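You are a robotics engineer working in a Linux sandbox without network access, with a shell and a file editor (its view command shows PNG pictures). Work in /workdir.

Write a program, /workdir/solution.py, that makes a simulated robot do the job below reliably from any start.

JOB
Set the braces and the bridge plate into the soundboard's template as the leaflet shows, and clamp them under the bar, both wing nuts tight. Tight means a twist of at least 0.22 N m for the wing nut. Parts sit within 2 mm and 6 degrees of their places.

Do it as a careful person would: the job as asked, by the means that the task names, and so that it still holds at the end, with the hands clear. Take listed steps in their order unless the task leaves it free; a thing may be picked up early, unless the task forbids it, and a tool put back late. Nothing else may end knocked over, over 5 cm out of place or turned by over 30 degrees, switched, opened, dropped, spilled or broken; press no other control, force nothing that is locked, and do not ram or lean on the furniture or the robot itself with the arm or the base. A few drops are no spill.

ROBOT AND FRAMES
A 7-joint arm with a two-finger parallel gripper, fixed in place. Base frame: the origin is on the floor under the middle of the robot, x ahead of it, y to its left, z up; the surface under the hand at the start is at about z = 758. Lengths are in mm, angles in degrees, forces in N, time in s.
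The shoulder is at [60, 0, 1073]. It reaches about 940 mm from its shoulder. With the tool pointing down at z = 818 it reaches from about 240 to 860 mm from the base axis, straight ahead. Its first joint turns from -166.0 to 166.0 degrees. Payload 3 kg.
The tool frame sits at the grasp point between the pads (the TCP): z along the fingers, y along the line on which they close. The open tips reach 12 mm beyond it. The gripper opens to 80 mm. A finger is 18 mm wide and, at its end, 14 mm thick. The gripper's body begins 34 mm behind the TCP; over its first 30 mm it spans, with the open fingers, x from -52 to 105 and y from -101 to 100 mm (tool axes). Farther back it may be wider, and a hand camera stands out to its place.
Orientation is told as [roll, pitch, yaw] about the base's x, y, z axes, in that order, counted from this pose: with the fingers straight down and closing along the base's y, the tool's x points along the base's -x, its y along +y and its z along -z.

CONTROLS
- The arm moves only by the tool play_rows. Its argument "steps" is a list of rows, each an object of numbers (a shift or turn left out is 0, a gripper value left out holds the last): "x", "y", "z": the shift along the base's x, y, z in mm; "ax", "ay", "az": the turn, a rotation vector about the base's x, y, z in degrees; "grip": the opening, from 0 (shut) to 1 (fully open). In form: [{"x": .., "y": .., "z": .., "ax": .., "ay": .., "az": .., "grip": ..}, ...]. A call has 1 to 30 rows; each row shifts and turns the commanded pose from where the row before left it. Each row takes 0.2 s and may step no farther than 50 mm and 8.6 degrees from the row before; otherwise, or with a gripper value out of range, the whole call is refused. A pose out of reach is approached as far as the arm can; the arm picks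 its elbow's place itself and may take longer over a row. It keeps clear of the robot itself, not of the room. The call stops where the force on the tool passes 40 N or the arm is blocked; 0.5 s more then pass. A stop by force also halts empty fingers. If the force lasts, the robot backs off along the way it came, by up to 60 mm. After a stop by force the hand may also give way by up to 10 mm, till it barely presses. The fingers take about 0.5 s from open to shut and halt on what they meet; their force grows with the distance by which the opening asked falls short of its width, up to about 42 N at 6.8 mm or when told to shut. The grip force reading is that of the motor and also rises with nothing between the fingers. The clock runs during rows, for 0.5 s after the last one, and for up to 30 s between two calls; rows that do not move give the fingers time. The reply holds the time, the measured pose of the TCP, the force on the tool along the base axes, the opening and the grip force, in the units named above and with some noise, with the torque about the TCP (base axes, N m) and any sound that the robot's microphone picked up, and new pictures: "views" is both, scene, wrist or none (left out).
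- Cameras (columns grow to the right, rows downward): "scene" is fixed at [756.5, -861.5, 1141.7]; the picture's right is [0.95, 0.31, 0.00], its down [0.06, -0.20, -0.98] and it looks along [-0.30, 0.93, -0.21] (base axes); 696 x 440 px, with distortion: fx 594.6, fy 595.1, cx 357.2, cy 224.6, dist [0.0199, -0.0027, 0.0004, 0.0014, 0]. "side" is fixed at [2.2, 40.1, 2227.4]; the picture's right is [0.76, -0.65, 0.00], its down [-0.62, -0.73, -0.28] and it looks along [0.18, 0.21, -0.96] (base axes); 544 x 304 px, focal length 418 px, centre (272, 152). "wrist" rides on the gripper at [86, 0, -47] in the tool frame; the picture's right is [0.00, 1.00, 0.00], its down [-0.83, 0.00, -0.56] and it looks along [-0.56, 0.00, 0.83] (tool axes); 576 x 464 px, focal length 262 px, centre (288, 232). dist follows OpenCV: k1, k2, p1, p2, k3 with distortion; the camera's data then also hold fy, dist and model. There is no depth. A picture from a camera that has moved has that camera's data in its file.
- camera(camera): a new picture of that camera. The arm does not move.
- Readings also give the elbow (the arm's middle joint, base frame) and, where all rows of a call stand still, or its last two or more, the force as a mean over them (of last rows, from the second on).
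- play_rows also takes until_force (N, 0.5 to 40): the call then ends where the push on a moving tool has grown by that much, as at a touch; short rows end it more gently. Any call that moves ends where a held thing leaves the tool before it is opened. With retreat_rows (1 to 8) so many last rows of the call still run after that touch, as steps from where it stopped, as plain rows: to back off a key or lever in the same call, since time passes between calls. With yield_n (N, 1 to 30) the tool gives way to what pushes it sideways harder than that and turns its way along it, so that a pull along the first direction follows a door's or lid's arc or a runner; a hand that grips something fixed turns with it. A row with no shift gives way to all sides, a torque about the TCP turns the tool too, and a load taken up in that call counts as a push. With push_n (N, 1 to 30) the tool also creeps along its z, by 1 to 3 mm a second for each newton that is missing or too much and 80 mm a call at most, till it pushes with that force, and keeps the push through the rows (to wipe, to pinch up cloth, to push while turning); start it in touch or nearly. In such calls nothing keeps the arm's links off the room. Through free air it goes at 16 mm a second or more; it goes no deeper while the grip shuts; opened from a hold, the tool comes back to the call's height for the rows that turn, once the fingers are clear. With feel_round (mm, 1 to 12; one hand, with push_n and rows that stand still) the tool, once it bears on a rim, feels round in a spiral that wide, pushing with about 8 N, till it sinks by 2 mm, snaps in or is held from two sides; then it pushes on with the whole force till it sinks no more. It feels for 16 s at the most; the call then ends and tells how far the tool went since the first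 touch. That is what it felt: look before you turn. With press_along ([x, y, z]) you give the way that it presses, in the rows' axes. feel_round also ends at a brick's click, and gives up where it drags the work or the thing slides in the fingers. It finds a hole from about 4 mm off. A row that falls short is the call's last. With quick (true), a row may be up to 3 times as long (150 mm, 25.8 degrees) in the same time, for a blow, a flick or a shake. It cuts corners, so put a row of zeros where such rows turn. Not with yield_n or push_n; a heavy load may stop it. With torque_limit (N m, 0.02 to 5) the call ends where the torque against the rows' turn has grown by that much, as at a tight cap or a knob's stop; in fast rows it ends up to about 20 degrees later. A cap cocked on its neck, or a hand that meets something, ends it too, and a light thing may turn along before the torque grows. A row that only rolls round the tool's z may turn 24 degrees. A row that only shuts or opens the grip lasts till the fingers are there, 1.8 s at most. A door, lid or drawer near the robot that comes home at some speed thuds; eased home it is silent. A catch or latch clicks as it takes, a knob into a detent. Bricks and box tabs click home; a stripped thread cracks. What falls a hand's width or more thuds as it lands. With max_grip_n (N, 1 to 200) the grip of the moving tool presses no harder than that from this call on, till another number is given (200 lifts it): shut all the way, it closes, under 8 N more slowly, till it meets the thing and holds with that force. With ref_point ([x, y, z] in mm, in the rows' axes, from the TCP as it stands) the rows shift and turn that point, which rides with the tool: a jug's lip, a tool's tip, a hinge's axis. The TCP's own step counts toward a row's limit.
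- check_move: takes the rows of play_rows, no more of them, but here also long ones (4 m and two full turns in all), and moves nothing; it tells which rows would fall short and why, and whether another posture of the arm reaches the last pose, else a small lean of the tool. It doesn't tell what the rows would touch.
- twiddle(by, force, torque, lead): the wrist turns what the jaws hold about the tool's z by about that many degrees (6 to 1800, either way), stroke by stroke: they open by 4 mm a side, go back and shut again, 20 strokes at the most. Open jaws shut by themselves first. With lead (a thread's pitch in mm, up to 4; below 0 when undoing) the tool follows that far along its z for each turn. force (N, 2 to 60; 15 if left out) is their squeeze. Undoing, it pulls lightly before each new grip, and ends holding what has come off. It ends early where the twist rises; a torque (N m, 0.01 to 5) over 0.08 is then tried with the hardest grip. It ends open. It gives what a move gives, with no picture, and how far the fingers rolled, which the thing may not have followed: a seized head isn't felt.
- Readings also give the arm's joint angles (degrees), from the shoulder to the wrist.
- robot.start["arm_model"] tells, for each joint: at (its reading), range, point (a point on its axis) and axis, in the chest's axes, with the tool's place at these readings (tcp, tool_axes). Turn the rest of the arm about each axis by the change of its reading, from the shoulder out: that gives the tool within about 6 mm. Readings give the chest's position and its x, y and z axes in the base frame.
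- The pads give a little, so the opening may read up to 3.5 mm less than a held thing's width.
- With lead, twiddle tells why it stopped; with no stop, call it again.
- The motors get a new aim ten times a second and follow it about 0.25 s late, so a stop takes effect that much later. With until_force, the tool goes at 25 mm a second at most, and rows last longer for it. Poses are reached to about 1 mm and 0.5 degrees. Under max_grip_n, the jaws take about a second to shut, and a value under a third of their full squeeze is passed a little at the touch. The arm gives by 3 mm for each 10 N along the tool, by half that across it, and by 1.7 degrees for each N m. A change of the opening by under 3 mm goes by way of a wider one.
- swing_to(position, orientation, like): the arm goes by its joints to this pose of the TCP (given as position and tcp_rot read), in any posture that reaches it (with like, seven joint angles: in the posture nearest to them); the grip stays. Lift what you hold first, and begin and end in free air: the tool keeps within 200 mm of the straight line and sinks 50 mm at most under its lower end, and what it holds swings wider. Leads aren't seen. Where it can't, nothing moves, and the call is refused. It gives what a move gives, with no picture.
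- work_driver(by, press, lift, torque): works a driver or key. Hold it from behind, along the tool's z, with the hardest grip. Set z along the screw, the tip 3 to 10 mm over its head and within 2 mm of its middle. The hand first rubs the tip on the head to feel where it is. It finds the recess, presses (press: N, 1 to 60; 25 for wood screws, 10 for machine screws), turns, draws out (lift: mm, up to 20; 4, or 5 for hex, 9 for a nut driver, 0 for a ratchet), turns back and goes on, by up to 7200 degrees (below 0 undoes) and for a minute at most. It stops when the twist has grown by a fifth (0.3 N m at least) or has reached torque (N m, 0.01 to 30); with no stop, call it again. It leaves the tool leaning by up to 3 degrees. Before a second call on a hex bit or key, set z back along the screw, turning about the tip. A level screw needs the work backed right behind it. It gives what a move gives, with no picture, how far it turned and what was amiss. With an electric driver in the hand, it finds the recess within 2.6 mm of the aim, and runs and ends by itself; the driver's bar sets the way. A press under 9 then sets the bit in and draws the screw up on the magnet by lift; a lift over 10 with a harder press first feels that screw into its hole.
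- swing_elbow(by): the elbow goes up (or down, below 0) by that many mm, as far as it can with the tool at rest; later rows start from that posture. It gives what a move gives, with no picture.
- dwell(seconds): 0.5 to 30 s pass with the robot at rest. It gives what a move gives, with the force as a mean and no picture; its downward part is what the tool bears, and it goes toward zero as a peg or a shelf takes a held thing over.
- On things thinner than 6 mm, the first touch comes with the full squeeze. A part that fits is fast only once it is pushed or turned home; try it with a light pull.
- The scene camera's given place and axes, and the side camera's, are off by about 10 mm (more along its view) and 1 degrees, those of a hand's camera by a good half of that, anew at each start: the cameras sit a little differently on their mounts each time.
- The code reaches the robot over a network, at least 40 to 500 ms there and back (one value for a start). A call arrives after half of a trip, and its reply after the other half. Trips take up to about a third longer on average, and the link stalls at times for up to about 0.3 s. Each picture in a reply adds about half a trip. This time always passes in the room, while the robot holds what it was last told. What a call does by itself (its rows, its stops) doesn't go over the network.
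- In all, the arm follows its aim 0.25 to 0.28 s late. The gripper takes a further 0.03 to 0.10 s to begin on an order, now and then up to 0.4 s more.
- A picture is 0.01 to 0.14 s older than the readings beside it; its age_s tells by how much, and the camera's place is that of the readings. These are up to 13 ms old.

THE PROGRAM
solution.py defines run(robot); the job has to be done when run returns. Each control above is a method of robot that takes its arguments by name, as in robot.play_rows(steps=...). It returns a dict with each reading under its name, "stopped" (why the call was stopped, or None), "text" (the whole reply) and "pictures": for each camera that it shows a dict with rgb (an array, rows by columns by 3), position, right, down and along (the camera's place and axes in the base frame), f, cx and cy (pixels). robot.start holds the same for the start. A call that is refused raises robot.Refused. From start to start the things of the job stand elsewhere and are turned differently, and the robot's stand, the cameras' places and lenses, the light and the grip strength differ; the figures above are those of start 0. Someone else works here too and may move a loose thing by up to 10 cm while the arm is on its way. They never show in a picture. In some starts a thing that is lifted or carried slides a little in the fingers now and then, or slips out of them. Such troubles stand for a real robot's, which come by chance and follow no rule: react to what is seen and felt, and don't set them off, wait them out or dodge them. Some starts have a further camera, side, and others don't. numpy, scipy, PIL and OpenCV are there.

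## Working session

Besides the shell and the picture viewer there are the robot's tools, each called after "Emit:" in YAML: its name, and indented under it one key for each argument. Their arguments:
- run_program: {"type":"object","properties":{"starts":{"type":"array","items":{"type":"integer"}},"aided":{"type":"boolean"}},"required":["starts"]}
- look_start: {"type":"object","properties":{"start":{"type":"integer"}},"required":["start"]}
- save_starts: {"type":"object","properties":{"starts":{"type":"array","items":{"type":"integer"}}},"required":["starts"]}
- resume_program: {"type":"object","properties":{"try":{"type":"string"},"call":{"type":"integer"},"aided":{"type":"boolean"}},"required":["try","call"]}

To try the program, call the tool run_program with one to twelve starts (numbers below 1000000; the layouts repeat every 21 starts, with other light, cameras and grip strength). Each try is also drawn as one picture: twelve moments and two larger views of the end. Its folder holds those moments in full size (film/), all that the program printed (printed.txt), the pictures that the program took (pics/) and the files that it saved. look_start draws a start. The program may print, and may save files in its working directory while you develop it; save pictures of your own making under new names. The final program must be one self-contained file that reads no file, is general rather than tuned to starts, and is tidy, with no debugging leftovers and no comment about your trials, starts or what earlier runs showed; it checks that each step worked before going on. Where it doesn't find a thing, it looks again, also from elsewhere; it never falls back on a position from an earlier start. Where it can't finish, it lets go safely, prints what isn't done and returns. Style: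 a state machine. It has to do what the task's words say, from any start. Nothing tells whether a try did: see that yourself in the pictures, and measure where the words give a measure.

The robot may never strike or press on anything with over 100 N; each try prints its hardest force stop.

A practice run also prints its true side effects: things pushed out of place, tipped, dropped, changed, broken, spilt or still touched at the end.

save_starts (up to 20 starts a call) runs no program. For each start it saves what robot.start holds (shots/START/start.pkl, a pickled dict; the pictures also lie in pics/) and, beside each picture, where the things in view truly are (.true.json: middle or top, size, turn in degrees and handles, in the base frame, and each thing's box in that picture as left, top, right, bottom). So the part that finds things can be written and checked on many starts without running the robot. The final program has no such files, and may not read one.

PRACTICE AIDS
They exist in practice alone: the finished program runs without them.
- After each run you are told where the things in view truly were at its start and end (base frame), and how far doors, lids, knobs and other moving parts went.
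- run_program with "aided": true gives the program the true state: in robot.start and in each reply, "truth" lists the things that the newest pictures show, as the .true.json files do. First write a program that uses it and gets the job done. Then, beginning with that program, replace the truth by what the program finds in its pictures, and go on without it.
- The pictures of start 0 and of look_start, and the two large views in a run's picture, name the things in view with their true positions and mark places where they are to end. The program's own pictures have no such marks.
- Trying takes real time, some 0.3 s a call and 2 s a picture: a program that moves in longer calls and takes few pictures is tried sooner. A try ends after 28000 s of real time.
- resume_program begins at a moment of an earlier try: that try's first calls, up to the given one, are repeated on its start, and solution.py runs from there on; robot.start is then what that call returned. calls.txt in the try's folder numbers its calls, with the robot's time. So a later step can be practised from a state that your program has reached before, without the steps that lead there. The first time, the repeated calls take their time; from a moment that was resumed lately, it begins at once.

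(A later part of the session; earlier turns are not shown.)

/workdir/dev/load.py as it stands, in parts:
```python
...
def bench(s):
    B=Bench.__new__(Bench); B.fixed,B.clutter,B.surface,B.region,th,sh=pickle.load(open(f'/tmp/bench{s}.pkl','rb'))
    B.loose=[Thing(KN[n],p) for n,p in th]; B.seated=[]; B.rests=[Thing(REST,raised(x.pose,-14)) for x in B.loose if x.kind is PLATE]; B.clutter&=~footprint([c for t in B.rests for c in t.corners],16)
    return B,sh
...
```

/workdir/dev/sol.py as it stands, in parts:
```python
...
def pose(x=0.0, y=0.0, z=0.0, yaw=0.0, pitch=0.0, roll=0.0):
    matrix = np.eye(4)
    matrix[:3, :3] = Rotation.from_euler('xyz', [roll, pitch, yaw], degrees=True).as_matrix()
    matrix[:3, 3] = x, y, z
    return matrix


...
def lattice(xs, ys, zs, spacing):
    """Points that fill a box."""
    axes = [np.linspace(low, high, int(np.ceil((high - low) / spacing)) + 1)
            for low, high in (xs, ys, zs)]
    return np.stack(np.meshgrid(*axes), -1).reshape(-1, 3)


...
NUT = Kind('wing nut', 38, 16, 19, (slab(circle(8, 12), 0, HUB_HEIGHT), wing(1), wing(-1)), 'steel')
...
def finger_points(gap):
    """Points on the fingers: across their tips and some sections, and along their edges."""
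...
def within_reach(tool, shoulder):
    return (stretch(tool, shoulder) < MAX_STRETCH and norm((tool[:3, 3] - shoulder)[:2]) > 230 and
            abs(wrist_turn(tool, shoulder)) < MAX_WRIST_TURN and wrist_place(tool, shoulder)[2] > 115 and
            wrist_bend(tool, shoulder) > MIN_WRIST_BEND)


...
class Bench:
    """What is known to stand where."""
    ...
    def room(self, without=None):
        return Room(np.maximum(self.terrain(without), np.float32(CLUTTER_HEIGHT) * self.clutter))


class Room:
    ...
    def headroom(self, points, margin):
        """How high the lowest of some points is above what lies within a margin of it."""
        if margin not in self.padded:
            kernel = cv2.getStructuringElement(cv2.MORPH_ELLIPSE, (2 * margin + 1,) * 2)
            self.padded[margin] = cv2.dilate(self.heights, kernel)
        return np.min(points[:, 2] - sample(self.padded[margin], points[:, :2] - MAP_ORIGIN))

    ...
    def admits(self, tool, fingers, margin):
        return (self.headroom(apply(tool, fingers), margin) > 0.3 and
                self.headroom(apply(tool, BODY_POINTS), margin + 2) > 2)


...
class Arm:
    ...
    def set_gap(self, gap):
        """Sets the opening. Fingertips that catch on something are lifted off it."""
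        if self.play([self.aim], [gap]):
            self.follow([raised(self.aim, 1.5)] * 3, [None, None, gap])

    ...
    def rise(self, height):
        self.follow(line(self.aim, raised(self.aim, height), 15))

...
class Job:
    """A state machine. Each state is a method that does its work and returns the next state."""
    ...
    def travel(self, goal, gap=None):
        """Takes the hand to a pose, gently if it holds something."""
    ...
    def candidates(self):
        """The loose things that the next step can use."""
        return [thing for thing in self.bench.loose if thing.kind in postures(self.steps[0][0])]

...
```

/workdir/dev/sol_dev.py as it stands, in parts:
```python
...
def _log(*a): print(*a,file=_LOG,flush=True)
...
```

```bash
cd /workdir; cat dev/build.py; cat dev/tail_log.py; for t in x10 x11 x12 x13 x14 x15; do echo "== $t"; head -12 dev/tail_$t.py; done; sed -n 395,440p runs/065_start335/calls.txt | cut -c1-150
```

```text
# build.py: clean solution.py; build.py TAIL...: a stub that reads the dev build (never counts as the final program)
import glob,sys
src=''.join(open(f).read() for f in sorted(glob.glob('/workdir/dev/src/*.py')))
open('/workdir/dev/sol.py','w').write(src)
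if sys.argv[1:]==['-']: sys.exit()
if sys.argv[1:]:
    for t in sys.argv[1:]: src+='\n'+open(f'/workdir/dev/tail_{t}.py').read()
    open('/workdir/dev/sol_dev.py','w').write(src)
    src="exec(compile(open('/workdir/dev/sol_dev.py').read(),'/workdir/dev/sol_dev.py','exec'))\n"
open('/workdir/solution.py','w').write(src)

import pickle,time,sys,inspect
np.set_printoptions(precision=2,suppress=True,linewidth=250)
Arm.force=property(lambda self:self.board[:3, :3].T @ self.reading.get('mean force', self.reading['contact_force']))
_LOG=open('log.txt','w'); _FITS=[]; _SHOTS=[]; _J={}
def _log(*a): print(*a,file=_LOG,flush=True)
def _who():
    return '/'.join(f.function for f in inspect.stack(0)[2:7][::-1] if f.function not in('run','_play','_fit','follow','<module>','_state','<listcomp>'))
_fit0=fit
def _fit(thing,views,slack,*a,**k):
    out=_fit0(thing,views,slack,*a,**k); who=_who()
    if 'find_' not in who and 'trace' not in who:
        _log('   fit',who,thing.kind.name[:12],step_between(np.eye(4),inv(thing.pose)@out[0].pose),round(out[1],2),'pics',[v.index for v in views])
        _FITS.append((who,thing.kind.name+'~'*postures(thing.kind.toppled_from or thing.kind).index(thing.kind),thing.pose.copy(),out[0].pose.copy(),out[1],[v.index for v in views]))
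    return out
fit=_fit
_trace0=trace
def trace(kind,trail,views,terrain):
    th,s=_trace0(kind,trail,views,terrain); j=_J['job']
    _log('   trace',kind.name[:12],'from',trail[0][:3,3],'to',trail[-1][:3,3],round(bearing(trail[-1][:3,0])),'->',th.pose[:3,3],Rotation.from_matrix(th.pose[:3,:3]).as_euler('xyz',degrees=True),(('','ON WINGS','SIDE+','SIDE-') if kind is NUT else ('','LYING','ON BACK'))[postures(kind).index(th.kind)],round(s,2),'pics',[v.index for v in views])
    _FITS.append(('trace',kind.name+'~'*postures(kind).index(th.kind),trail[-1],th.pose.copy(),s,[v.index for v in views],trail,[(x.kind.name,x.pose.copy()) for x in j.bench.loose+j.bench.seated]))
    return th,s
_view0=Arm.view_of
def _view(self,reply):
    v=_view0(self,reply); v.index=len(_SHOTS)
    shot=dict(reply['pictures']['wrist']); shot['rgb']=cv2.imencode('.png',np.ascontiguousarray(shot['rgb']))[1]
    _SHOTS.append((shot,self.gap,_J.get('state'))); return v
Arm.view_of=_view
_play0=Arm.play
def _play(self,path,gaps=None,**o):
    try: st=_play0(self,path,gaps,**o)
    except Exception as e:
        _log('   EXC',_who(),e,'at',self.tool[:3,3],'gap',self.gap,'t',self.reading['clock'],self.reading['stopped']); raise
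    if st or (set(o)-{'views'}):
        j=_J['job']; ref=j.grasp.seat@j.hold if j.hold is not None and j.grasp and _J['state'] in('seat','start_nut','press_home','cross','ease_in') else path[-1]
        _log('   play',_who(),{k:v for k,v in o.items()},(st or '').split(';')[0].replace('the force on the tool changed by as much as was asked','TOUCH')[8:90],step_between(ref,self.tool),'F',self.force,'T',self.reading['torque'],'gap',self.gap)
    if 'sound' in self.reading['text']: _log('   SOUND',[l for l in self.reading['text'].split('\n') if 'sound' in l])
    return st
Arm.play=_play
def _wrap_state(name):
    f=getattr(Job,name)
    def _state(self):
        _J['state']=name; _J['job']=self; t=time.process_time()
        _log(name,self.steps[0][0].name if self.steps else '','t',self.arm.reading['clock'],'pic',len(_SHOTS))
        try: nxt=f(self)
        except Exception as e: _log('  TROUBLE',e); raise
        finally:
            pickle.dump(dict(shots=_SHOTS,fits=_FITS,board=self.arm.board,mount=self.arm.mount,stated=self.arm.stated_mount,shoulder=self.arm.shoulder),open('log.pkl','wb'))
        if name=='survey':
            _log('   loose',[(x.kind.name[:6],*np.round(x.pose[:3,3]).astype(int).tolist(),round(bearing(x.pose[:3,0]))) for x in self.bench.loose],'cpu',round(time.process_time()-t))
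            _FITS.append(('bench',[(x.kind.name,x.pose.copy()) for x in self.bench.loose],[(x.kind.name,x.pose.copy()) for x in self.bench.seated],[k.name for k,_ in self.steps],len(_SHOTS)))
        if name=='choose' and nxt in(self.take,self.slide_clear):
            g=self.grasp; _log('   part',self.part.pose[:3,3],round(bearing(self.part.pose[:3,0])),'grasp',g and (g.hold[:3,3],round(heading_and_lean(g.hold)[0]),heading_and_lean(g.hold)[1][:2],g.gap,round(g.cost,1)),'slide',nxt==self.slide_clear and (self.slide[0].play,self.slide[0].skew,heading_and_lean(self.slide[0].hold)[1][:2],self.slide[1][:2,3]),'cpu',round(time.process_time()-t))
        return nxt
    _state.__name__=name; setattr(Job,name,_state)
for _n in ('find_board calibrate survey choose slide_clear take carry seat check_seated start_nut run_nut_down recover finish inspect put_aside search press_home cross reopen ease_in').split():
    if hasattr(Job,_n): _wrap_state(_n)
_JLOG=open('joints.txt','w')
_play1=Arm.play
def _play(self,path,gaps=None,**o):
    try: return _play1(self,path,gaps,**o)
    finally: print(self.reading['clock'],_J.get('state'),self.reading['joint angles'],self.reading['elbow'],self.reading['position'],self.reading['tcp_rot'][2],*[v for k,v in self.reading.items() if 'out of reach' in k],file=_JLOG,flush=True)
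Arm.play=_play
== x10
# force a bad first grip on blue; stop after blue
_holds=holds; _first=[True]
def holds(kind):
    if kind is BLUE and _first[0]: return [(h,0.0) for h,c in _holds(kind) if -85<h[0,3]<-68 and h[2,2]<-0.999 and h[2,3]<19]
    return _holds(kind)
_seat=Job.seat
def seat(self):
    if self.part.kind is BLUE: _first[0]=False
    return _seat(self)
Job.seat=seat
== x11
# put braces on their backs on purpose, then let the program recover them
_init=Job.__init__
def __init__(self,robot):
    _init(self,robot); self.steps=[SLOTS[4],SLOTS[5],SLOTS[10],SLOTS[3]]; self.spoil=True; self.n=0
Job.__init__=__init__
_ledges=ledges; _seats_for=seats_for; _pg=plan_grasp
def plan_grasp(thing,seats,room,shoulder,limit=np.inf):
    j=_J['job']
    if j.spoil and thing in j.bench.loose:
        if thing.kind is postures(j.steps[0][0])[2] or j.n>6: j.spoil=False
        else:
            L=postures(j.steps[0][0])[1]; ways=_ledges(L,_seats_for(*j.steps[0]),room,shoulder)
== x12
# lay nuts down on purpose, then let the program stand them up
_init=Job.__init__
def __init__(self,robot):
    _init(self,robot); self.steps=self.steps[-2:]; self.n=0; self.rng=np.random.default_rng(int(robot.start['position'][0]*10)%1000)
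Job.__init__=__init__
_carry=Job.carry
def carry(self):
    if self.part.kind is not NUT: return _carry(self)
    arm=self.arm; room=self.bench.room(); self.n+=1; self.rounds=self.setbacks=0
    want=np.r_[self.rng.choice([-300,300,300]),self.rng.uniform(-160,20),0]; places=sorted(lattice((-420,420),(-160,80),(0,0),20),key=lambda p:norm(p-want))
    for p in places:
        if room.headroom(lattice((-48,48),(-48,48),(1,1),6)+p,5)>0: break
== x13

# go on from a finished assembly with the nuts
def find_board(self):
    self.arm.adopt(np.array([[0.7075371316654705, 0.7066761686335534, 0.0, 426.8564794826964], [-0.7066761686335534, 0.7075371316654705, 0.0, 455.64989155862474], [0.0, 0.0, 1.0, 740.0867263666244], [0.0, 0.0, 0.0, 1.0]]),np.array([[0.0030277762547152114, -0.8273387099513834, -0.5616521535496255, 87.25483244591445], [0.9999953439393636, 0.002718436174334654, 0.0013864358477481866, 3.43706483545594], [0.0003797634858959264, -0.5616537362806806, 0.8273430886286816, -58.15391138076027], [0.0, 0.0, 0.0, 1.0]]))
    self.steps=self.steps[-2:]
    self.views=self.look_from([hand_pose(*n) for n in CALIBRATION_POSES[:2]])
    return self.survey
Job.find_board=find_board
_B=Bench.__init__
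def _binit(self,views):
    _B(self,views); self.seated=[Thing(k,s) for k,s in SLOTS+[(CLAMP,CLAMP_SEAT)]]
Bench.__init__=_binit
== x14
# open the fingers above the slot with the hand rolled, once for each part, and let the program recover
_rng=np.random.default_rng(int(time.time())%1000); _spoiled=set()
_carry=Job.carry
def carry(self):
    n=len(self.steps); kind=self.part.kind
    if n in _spoiled or self.grasp.aside or kind in (NUT,CLAMP,PLATE,RED,BLUE): return _carry(self)
    _spoiled.add(n); arm=self.arm
    off=pose(*_rng.normal(size=2)*6,0,_rng.normal()*4)
    self.travel(raised(self.grasp.seat@off@self.hold,60))
    room=self.bench.room(); s=_rng.choice([-1,1])
    for h,r in product((30,45,60,75,90),(45*s,-45*s)):
        goal=raised(self.grasp.seat@off@pose(roll=r)@self.hold,h)
== x15

_rng=np.random.default_rng(); _N=[0]
_init15=Job.__init__
def _i15(self,robot):
    _init15(self,robot); self.steps.pop(0)
Job.__init__=_i15
_cs15=Job.check_seated
def check_seated(self):
    if self.part.kind is not BLUE: return _cs15(self)
    arm=self.arm; goal=self.grasp.seat@self.hold
    _N[0]+=1; _log('RESULT',round(arm.tool[2,3]-goal[2,3],1))
    if _N[0]>=10: self.let_go(); return self.finish
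395 798.6 s play_rows
396 801.6 s play_rows
397 802.5 s play_rows
398 805.2 s play_rows
399 806.1 s play_rows
400 808.9 s play_rows
401 809.7 s play_rows
402 812.5 s play_rows
403 813.4 s play_rows
404 846.0 s play_rows
405 846.9 s play_rows
406 849.1 s play_rows
407 850.0 s play_rows
408 852.3 s play_rows
409 853.2 s play_rows
410 861.5 s play_rows
411 862.5 s play_rows
412 863.8 s play_rows
413 865.1 s play_rows
414 866.3 s play_rows
415 868.1 s play_rows
416 869.0 s play_rows
417 871.3 s play_rows
418 874.1 s play_rows
419 875.1 s play_rows
420 877.4 s play_rows
421 878.4 s play_rows
422 880.7 s play_rows
423 881.6 s play_rows
424 889.4 s play_rows
425 890.3 s play_rows
426 891.7 s play_rows
427 893.0 s play_rows
428 894.1 s play_rows
429 895.9 s play_rows
430 896.9 s play_rows
431 899.2 s play_rows
432 902.3 s play_rows
433 903.2 s play_rows
434 906.3 s play_rows
435 907.2 s play_rows
436 910.2 s play_rows
437 911.2 s play_rows
438 914.1 s play_rows
439 915.0 s play_rows
440 919.8 s play_rows
```

```bash
cd /workdir; python3 dev/build.py - ; cd dev; (nohup python3 dry.py 300 330 > dryE.txt 2>&1 &); echo started
```

```text
started
```

```bash
cd /workdir; cat dev/tail_x12.py; cat dev/nutcov2.py; cat dev/src/50_arm.py; grep -n "NUT" dev/src/10_model.py
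```

```text
# lay nuts down on purpose, then let the program stand them up
_init=Job.__init__
def __init__(self,robot):
    _init(self,robot); self.steps=self.steps[-2:]; self.n=0; self.rng=np.random.default_rng(int(robot.start['position'][0]*10)%1000)
Job.__init__=__init__
_carry=Job.carry
def carry(self):
    if self.part.kind is not NUT: return _carry(self)
    arm=self.arm; room=self.bench.room(); self.n+=1; self.rounds=self.setbacks=0
    want=np.r_[self.rng.choice([-300,300,300]),self.rng.uniform(-160,20),0]; places=sorted(lattice((-420,420),(-160,80),(0,0),20),key=lambda p:norm(p-want))
    for p in places:
        if room.headroom(lattice((-48,48),(-48,48),(1,1),6)+p,5)>0: break
    for k in range(200):
        tool=hand_pose(*p[:2],0,self.rng.uniform(0,360),self.rng.choice([-1,1])*self.rng.uniform(25,45),self.rng.choice([-1,1])*self.rng.uniform(15,30))
        tool=raised(tool,self.rng.uniform(50,60))
        if within_reach(tool,arm.shoulder) and room.admits(tool,finger_points(40),5): break
    self.travel(tool); self.trail=[pose(*p)]
    arm.set_gap(40); self.hold=None; arm.rise(40); _log('LAID',self.n)
    return self.search
Job.carry=carry
_goals=goals_for
def goals_for(thing,seats,room,shoulder):
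    w=_goals(thing,seats,room,shoulder); j=_J['job']; j.rounds=j.setbacks=0; j.n+=bool(thing.kind.tilt)
    if thing.kind.tilt and j.n<17 and j.rng.random()<0.35:
        turn=set_down(thing.kind.solids,pose(roll=j.rng.choice([-18,18])*(thing.kind.tilt>100))@pose(pitch=85-thing.kind.tilt))
        for yaw in j.rng.uniform(0,360,6):
            w2=[pose(*thing.pose[:2,3],0,yaw)@turn]
            if plan_grasp(thing,w2,room,shoulder,10): w=w2; break
    if thing.kind.tilt and w: _log('   tilt left',round(thing.kind.tilt-np.degrees(np.arctan2(w[0][2,0],w[0][2,2]))),'ways',len(w))
    return w
_choose=Job.choose
def choose(self):
    lying=[t for t in self.bench.loose if t.kind.tilt]
    if self.n>=17 and not lying or self.n>24: return self.finish
    if lying:
        keep=self.bench.loose; cand=self.candidates
        self.candidates=lambda:lying
        try: return _choose(self)
        finally: del self.candidates
    return _choose(self)
Job.choose=choose
# coverage for nuts that have fallen right beside the board
from dry import *
rng=np.random.default_rng(int(sys.argv[1])); from collections import Counter; C=Counter()
for i in range(int(sys.argv[2])):
    D=LAY[int(rng.integers(21))]
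    B=Bench.__new__(Bench); B.fixed,B.surface,B.region,B.clutter=D['fixed'],D['surface'],D['region'],D['clutter'].copy()
    B.seated=[Thing(k,s) for k,s in [*SLOTS,(CLAMP,CLAMP_SEAT)]]; B.rests=[Thing(REST,raised(p,-14)) for k,p in D['loose'] if k==PLATE.name]
    n=rng.choice([0,1,1,2,3]); k=postures(NUT)[n]; yaw=rng.uniform(0,360); c=np.concatenate(Thing(k,pose(yaw=yaw)).corners); gap=rng.uniform(0,14); w=rng.choice([0,0,1,-1])
    xy=np.array((rng.uniform(-220,220),-142-gap-c[:,1].max()) if w==0 else (w*(225+gap+(-w*c[:,0]).max()),rng.uniform(-140,60)))
    t=Thing(k,pose(*xy,0,yaw)); B.loose=[t]; side=rng.integers(2)
    job=Job.__new__(Job); sol.Arm=lambda r:FakeArm(D['shoulder']); job.__init__(None); job.bench=B; job.steps=[job.steps[-2+side]]; out=[]; t0=time.time()
    if len(sys.argv)>3 and str(i) not in sys.argv[3:]: continue
    for _ in range(5):
        try: nxt=job.choose()
        except Trouble as e: out.append('FAIL'); break
        if nxt==job.slide_clear: sl=job.slide[0]; out.append('rake' if sl.play else 'pinch' if sl.pinch else 'press'); t.pose=job.slide[2]
        else: out.append('take' if job.grasp.seat[2,3]>10 else 'aside'); break
    C[(min(int(n),2),*out)]+=1
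    if out[-1] not in('take','aside'): print(i,n,xy.round(),round(yaw),'gap',round(gap),out,round(time.time()-t0),flush=True)
print(sorted(C.items()))
# ---------------------------------------------------------------------------- the arm

FELL_SHORT = 'out of reach, approached as far as the arm can'


class Arm:
    """Moves the tool to poses in the board frame and takes pictures."""

    def __init__(self, robot):
        self.robot = robot
        self.reading = robot.start
        # The stated mount may lie ahead of the nominal one, along the camera's view.
        nominal = self.read_pose() @ NOMINAL_MOUNT
        ahead = (robot.start['pictures']['wrist']['position'][2] - nominal[2, 3]) / nominal[2, 2]
        self.stated_mount = NOMINAL_MOUNT @ pose(z=ahead)
        self.board, self.mount = np.eye(4), self.stated_mount
        self.bias = np.zeros(6)
        self.first_view = self.view_of(robot.start)
        self.aim = self.tool
        model = robot.start['arm_model']
        self.shoulder_in_base = np.add(robot.start['chest position'], model['point'][0])

    def read_pose(self):
        return hand_pose(*self.reading['position'], *self.reading['tcp_rot'][::-1])

    @property
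    def tool(self):
        """The measured pose of the tool, in agreement with the camera's poses."""
        return inv(self.board) @ stepped(self.read_pose(), self.bias)

    @property
    def shoulder(self):
        return apply(inv(self.board), self.shoulder_in_base)

    @property
    def gap(self):
        return self.reading['finger_gap']

    def adopt(self, board, mount):
        self.aim = inv(board) @ self.board @ self.aim
        self.board, self.mount = board, mount

    def view_of(self, reply):
        view = View(reply['pictures']['wrist'], self.gap, self.stated_mount, self.board, self.mount)
        self.bias = step_between(self.read_pose(), view.tool_in_base)
        return view

    def look(self):
        """Lets the arm come to rest and takes a picture."""
        self.play([self.aim], views='wrist')
        return self.view_of(self.reading)

    def rows(self, path, gaps=None):
        rows = []
        for i, (start, end) in enumerate(zip([self.aim, *path], path)):
            step = step_between(self.board @ start, self.board @ end)
            rows.append(dict(zip(('x', 'y', 'z', 'ax', 'ay', 'az'), map(float, step))))
            if gaps is not None and i < len(gaps) and gaps[i] is not None:
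                rows[-1]['grip'] = float(np.clip(gaps[i] / FULL_GAP, 0, 1))
        return rows

    def play(self, path, gaps=None, **options):
        """Goes through poses, one in each row. Returns why it stopped early, or None."""
        rows = self.rows(path, gaps)
        for first in range(0, len(rows), 30):
            self.reading = self.robot.play_rows(steps=rows[first:first + 30], **options)
            stopped = self.reading['stopped'] or self.reading.get(FELL_SHORT)
            if stopped:
                self.aim = self.tool
                if 'left the tool' in stopped:
                    raise Trouble('the part has left the hand')
                return stopped
        self.aim = self.tool if 'push_n' in options else path[-1]
        return None

    def follow(self, path, gaps=None, **options):
        stopped = self.play(path, gaps, **options)
        if stopped:
            raise Trouble(f'the arm was stopped ({stopped})')

    def raise_elbow(self):
        """Left alone, the elbow drifts to one side until the first joint runs out of travel."""
        if abs(self.reading['joint angles'][2]) > 20:
            self.reading = self.robot.swing_elbow(by=300)
            self.aim = self.tool

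    def unwind(self, place):
        """Takes an arm that is wound up back to its plain posture, at a place high in the air."""
        if abs(self.reading['joint angles'][2]) > 70:
            high = raised(self.aim, max(place[2, 3] - self.aim[2, 3], 0))
            self.play(line(self.aim, high) + arc(high, place, self.shoulder))
            position, orientation = self.reading['position'], self.reading['tcp_rot']
            like = [bearing(position - self.shoulder_in_base), 10, 0, 110, 0, 60, -45]
            with suppress(self.robot.Refused):
                self.reading = self.robot.swing_to(position=position, orientation=orientation, like=like)
            self.aim = self.tool

    def set_gap(self, gap):
        """Sets the opening. Fingertips that catch on something are lifted off it."""
        if self.play([self.aim], [gap]):
            self.follow([raised(self.aim, 1.5)] * 3, [None, None, gap])

    def grip(self, force):
        self.follow([self.aim], [0], max_grip_n=force)

    def rise(self, height):
        self.follow(line(self.aim, raised(self.aim, height), 15))

    def correct(self, goal, tolerance):
        """Makes up for the error with which the free arm has come to rest at a goal."""
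        for bound in tolerance * np.array([1, 2, 3]):
            error = step_between(self.tool, goal)
            if norm(error[:3]) < bound and norm(error[3:]) < bound / 2:
                return
            self.aim = self.tool
            if self.play([*line(self.aim, goal, 3), goal], until_force=5):
                return

    def lower(self, z, force, pace=1.5):
        """Goes straight down to a height. Tells whether it touched something on the way."""
        goal = raised(self.aim, z - self.tool[2, 3])
        return self.play(line(self.aim, goal, pace), until_force=force) is not None

    def press(self, path, force, **options):
        """Goes through poses while pushing straight down. Returns why it stopped early, or None."""
        return self.play(path, push_n=force, press_along=[0, 0, -1], **options)

    def twist(self):
        """The torque against a clockwise turn, as a mean of some readings."""
        torques = []
        for _ in range(3):
            self.follow([self.aim])
            torques.append(self.reading['torque'][2])
        return np.mean(torques)


173:    turn = set_down(NUT.solids, pose(roll=roll) @ pose(pitch=tilt) @ pose(z=-HUB_HEIGHT, yaw=90))
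174:    solids = tuple(solid.moved(turn) for solid in NUT.solids)
176:    return Kind(NUT.name, *np.round(size).astype(int).tolist(), solids, NUT.colour, None, NUT, tilt)
185:    if kind is NUT:
219:NUT = Kind('wing nut', 38, 16, 19, (slab(circle(8, 12), 0, HUB_HEIGHT), wing(1), wing(-1)), 'steel')
```

```bash
cd /workdir; cat > dev/tail_x20.py <<'EOF'
# let a nut fall off the board's edge, again and again, and let the program recover it
_init=Job.__init__
def __init__(self,robot):
    _init(self,robot); self.steps=self.steps[-2:]; self.n=0; self.rng=np.random.default_rng(int(abs(robot.start['position'][0])*10)%1000+int(time.time())%1000); self.last=None
Job.__init__=__init__
_carry=Job.carry
def carry(self):
    if self.part.kind is not NUT or self.grasp.aside: return _carry(self)
    arm=self.arm; room=self.bench.room(); self.n+=1; _log('RESULT',self.n,'setbacks',self.setbacks,'rounds',self.rounds); self.rounds=self.setbacks=0
    if self.n>7: return self.finish
    rng=self.rng
    for k in range(500):
        w=rng.choice([0,0,0,1,-1]); d=rng.uniform(3,14)
        p=(rng.uniform(-200,200),-142-d) if w==0 else (w*(225+d),rng.choice([-1,1])*rng.uniform(50,120))
        tool=pose(*p,18+rng.uniform(3,25),rng.uniform(0,360))@self.hold
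        if within_reach(tool,arm.shoulder) and room.admits(tool,finger_points(50),3) and self.bench.room().headroom(lattice((-25,25),(-25,25),(19,19),6)+np.r_[p,0],5)>0 and all(norm(np.concatenate(t.corners)[:,:2]-p,axis=1).min()>60 and norm(t.pose[:2,3]-p)>70 for t in self.bench.loose): break
    self.travel(tool); self.trail=[pose(*p)]
    arm.set_gap(50); self.hold=None; arm.rise(40); _log('LAID',self.n,np.round(p))
    return self.search
Job.carry=carry
_add=Bench.add
def add(self,thing): _J['job'].last=thing; _add(self,thing)
Bench.add=add
_choose=Job.choose
def choose(self):
    if self.last is not None and self.candidates():
        pick=[min(self.candidates(),key=lambda t:norm((t.pose-self.last.pose)[:2,3]))]
        self.candidates=lambda:pick
        try: return _choose(self)
        finally: del self.candidates
    return _choose(self)
choose.__name__='choose'
Job.choose=choose
EOF
python3 dev/build.py log x20; cat dev/dryE.txt | tail -5
```

```text
302 12 
303 36 press long t@[-488.0, -98.0],86
304 11 
305 17 
306 15 
```

Emit:
run_program:
  starts: [335,330]

```text
start 335: the program ran to its end; ended at 1087 s after 453 calls; force stops 0; side effects: none; picture: runs/066_start335/film.png
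truly, at the start (base frame, mm): red-marked cross brace middle [-8.0, 817.0, 748.0], turned 52.0 degrees; blue-marked cross brace middle [188.0, 750.0, 748.0], turned 46.0 degrees; wide shoulder brace middle [43.0, 737.0, 748.0], turned -118.0 degrees; long tone bar middle [166.0, 690.0, 748.0], turned -133.0 degrees; short tone bar middle [692.0, 428.0, 748.0], turned 152.0 degrees; finger brace middle [569.0, 281.0, 746.0], turned -165.0 degrees; finger brace middle [752.0, 324.0, 746.0], turned -152.0 degrees; finger brace middle [616.0, 279.0, 746.0], turned -144.0 degrees; finger brace middle [746.0, 245.0, 746.0], turned -5.0 degrees; flat neck graft middle [637.0, 195.0, 744.0], turned -31.0 degrees; bridge plate middle [641.0, 349.0, 756.0], turned 51.0 degrees; clamp bar middle [274.0, 398.0, 749.0], turned 141.0 degrees; wing nut middle [501.0, 319.0, 750.0], turned 23.0 degrees; wing nut middle [514.0, 205.0, 750.0], turned -129.0 degrees; bridge plate rest middle [641.0, 349.0, 747.0], turned -39.0 degrees
truly, at the end (base frame, mm): red-marked cross brace middle [-8.0, 817.0, 748.0], turned 52.0 degrees; blue-marked cross brace middle [187.0, 752.0, 748.0], turned 47.0 degrees; wide shoulder brace middle [43.0, 737.0, 748.0], turned -118.0 degrees; long tone bar middle [166.0, 690.0, 748.0], turned -133.0 degrees; short tone bar middle [692.0, 428.0, 748.0], turned 152.0 degrees; finger brace middle [569.0, 281.0, 746.0], turned -165.0 degrees; finger brace middle [752.0, 324.0, 746.0], turned -152.0 degrees; finger brace middle [616.0, 279.0, 746.0], turned -144.0 degrees; finger brace middle [746.0, 245.0, 746.0], turned -5.0 degrees; flat neck graft middle [637.0, 195.0, 744.0], turned -31.0 degrees; bridge plate middle [641.0, 349.0, 756.0],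 turned 51.0 degrees; clamp bar middle [274.0, 398.0, 749.0], turned 141.0 degrees; wing nut middle [527.0, 335.0, 750.0], turned -164.0 degrees; wing nut middle [169.0, 565.0, 753.0], turned 33.0 degrees; leaflet middle [643.0, 687.0, 873.0], turned -47.0 degrees
choose: the hand has no room at the wing nut
choose: the hand has no room at the wing nut
choose: the hand has no room at the wing nut
choose: the hand has no room at the wing nut
take: the wing nut is not where it was
take: the wing nut is not where it was
take: the wing nut is not where it was
carry: the part has left the hand
slide_clear: the wing nut is not where it was
Not done: wing nut, wing nut

start 330: the program ran to its end; ended at 608 s after 298 calls; force stops 0; side effects: none; picture: runs/066_start330/film.png
truly, at the start (base frame, mm): red-marked cross brace middle [176.0, 727.0, 748.0], turned -117.0 degrees; blue-marked cross brace middle [-88.0, 776.0, 748.0], turned -129.0 degrees; wide shoulder brace middle [-23.0, 624.0, 748.0], turned 147.0 degrees; long tone bar middle [81.0, 833.0, 748.0], turned -156.0 degrees; short tone bar middle [504.0, 221.0, 748.0], turned 152.0 degrees; finger brace middle [525.0, 87.0, 746.0], turned 103.0 degrees; finger brace middle [603.0, 405.0, 746.0], turned 140.0 degrees; finger brace middle [352.0, 169.0, 746.0], turned 61.0 degrees; finger brace middle [551.0, 134.0, 746.0], turned -65.0 degrees; flat neck graft middle [440.0, 128.0, 744.0], turned -47.0 degrees; bridge plate middle [601.0, 291.0, 756.0], turned 61.0 degrees; clamp bar middle [219.0, 221.0, 749.0], turned 134.0 degrees; wing nut middle [646.0, 184.0, 750.0], turned -142.0 degrees; wing nut middle [638.0, 66.0, 750.0], turned 103.0 degrees; tone knob middle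 [590.0, -60.0, 749.0], turned -45.0 degrees; tailpiece cap nut middle [643.0, -14.0, 746.0], turned -45.0 degrees
truly, at the end (base frame, mm): red-marked cross brace middle [176.0, 727.0, 748.0], turned -117.0 degrees; blue-marked cross brace middle [-88.0, 776.0, 748.0], turned -129.0 degrees; wide shoulder brace middle [-23.0, 624.0, 748.0], turned 147.0 degrees; long tone bar middle [81.0, 833.0, 748.0], turned -156.0 degrees; short tone bar middle [504.0, 221.0, 748.0], turned 152.0 degrees; finger brace middle [525.0, 87.0, 746.0], turned 103.0 degrees; finger brace middle [603.0, 405.0, 746.0], turned 140.0 degrees; finger brace middle [352.0, 169.0, 746.0], turned 61.0 degrees; finger brace middle [551.0, 134.0, 746.0], turned -65.0 degrees; flat neck graft middle [440.0, 128.0, 744.0], turned -47.0 degrees; bridge plate middle [601.0, 291.0, 756.0], turned 61.0 degrees; clamp bar middle [218.0, 221.0, 749.0], turned 134.0 degrees; wing nut middle [646.0, 184.0, 750.0], turned -142.0 degrees; wing nut middle [419.0, 223.0, 750.0], turned -85.0 degrees; leaflet middle [498.0, 654.0, 873.0], turned -43.0 degrees
carry: the part has left the hand
Not done: wing nut, wing nut
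```

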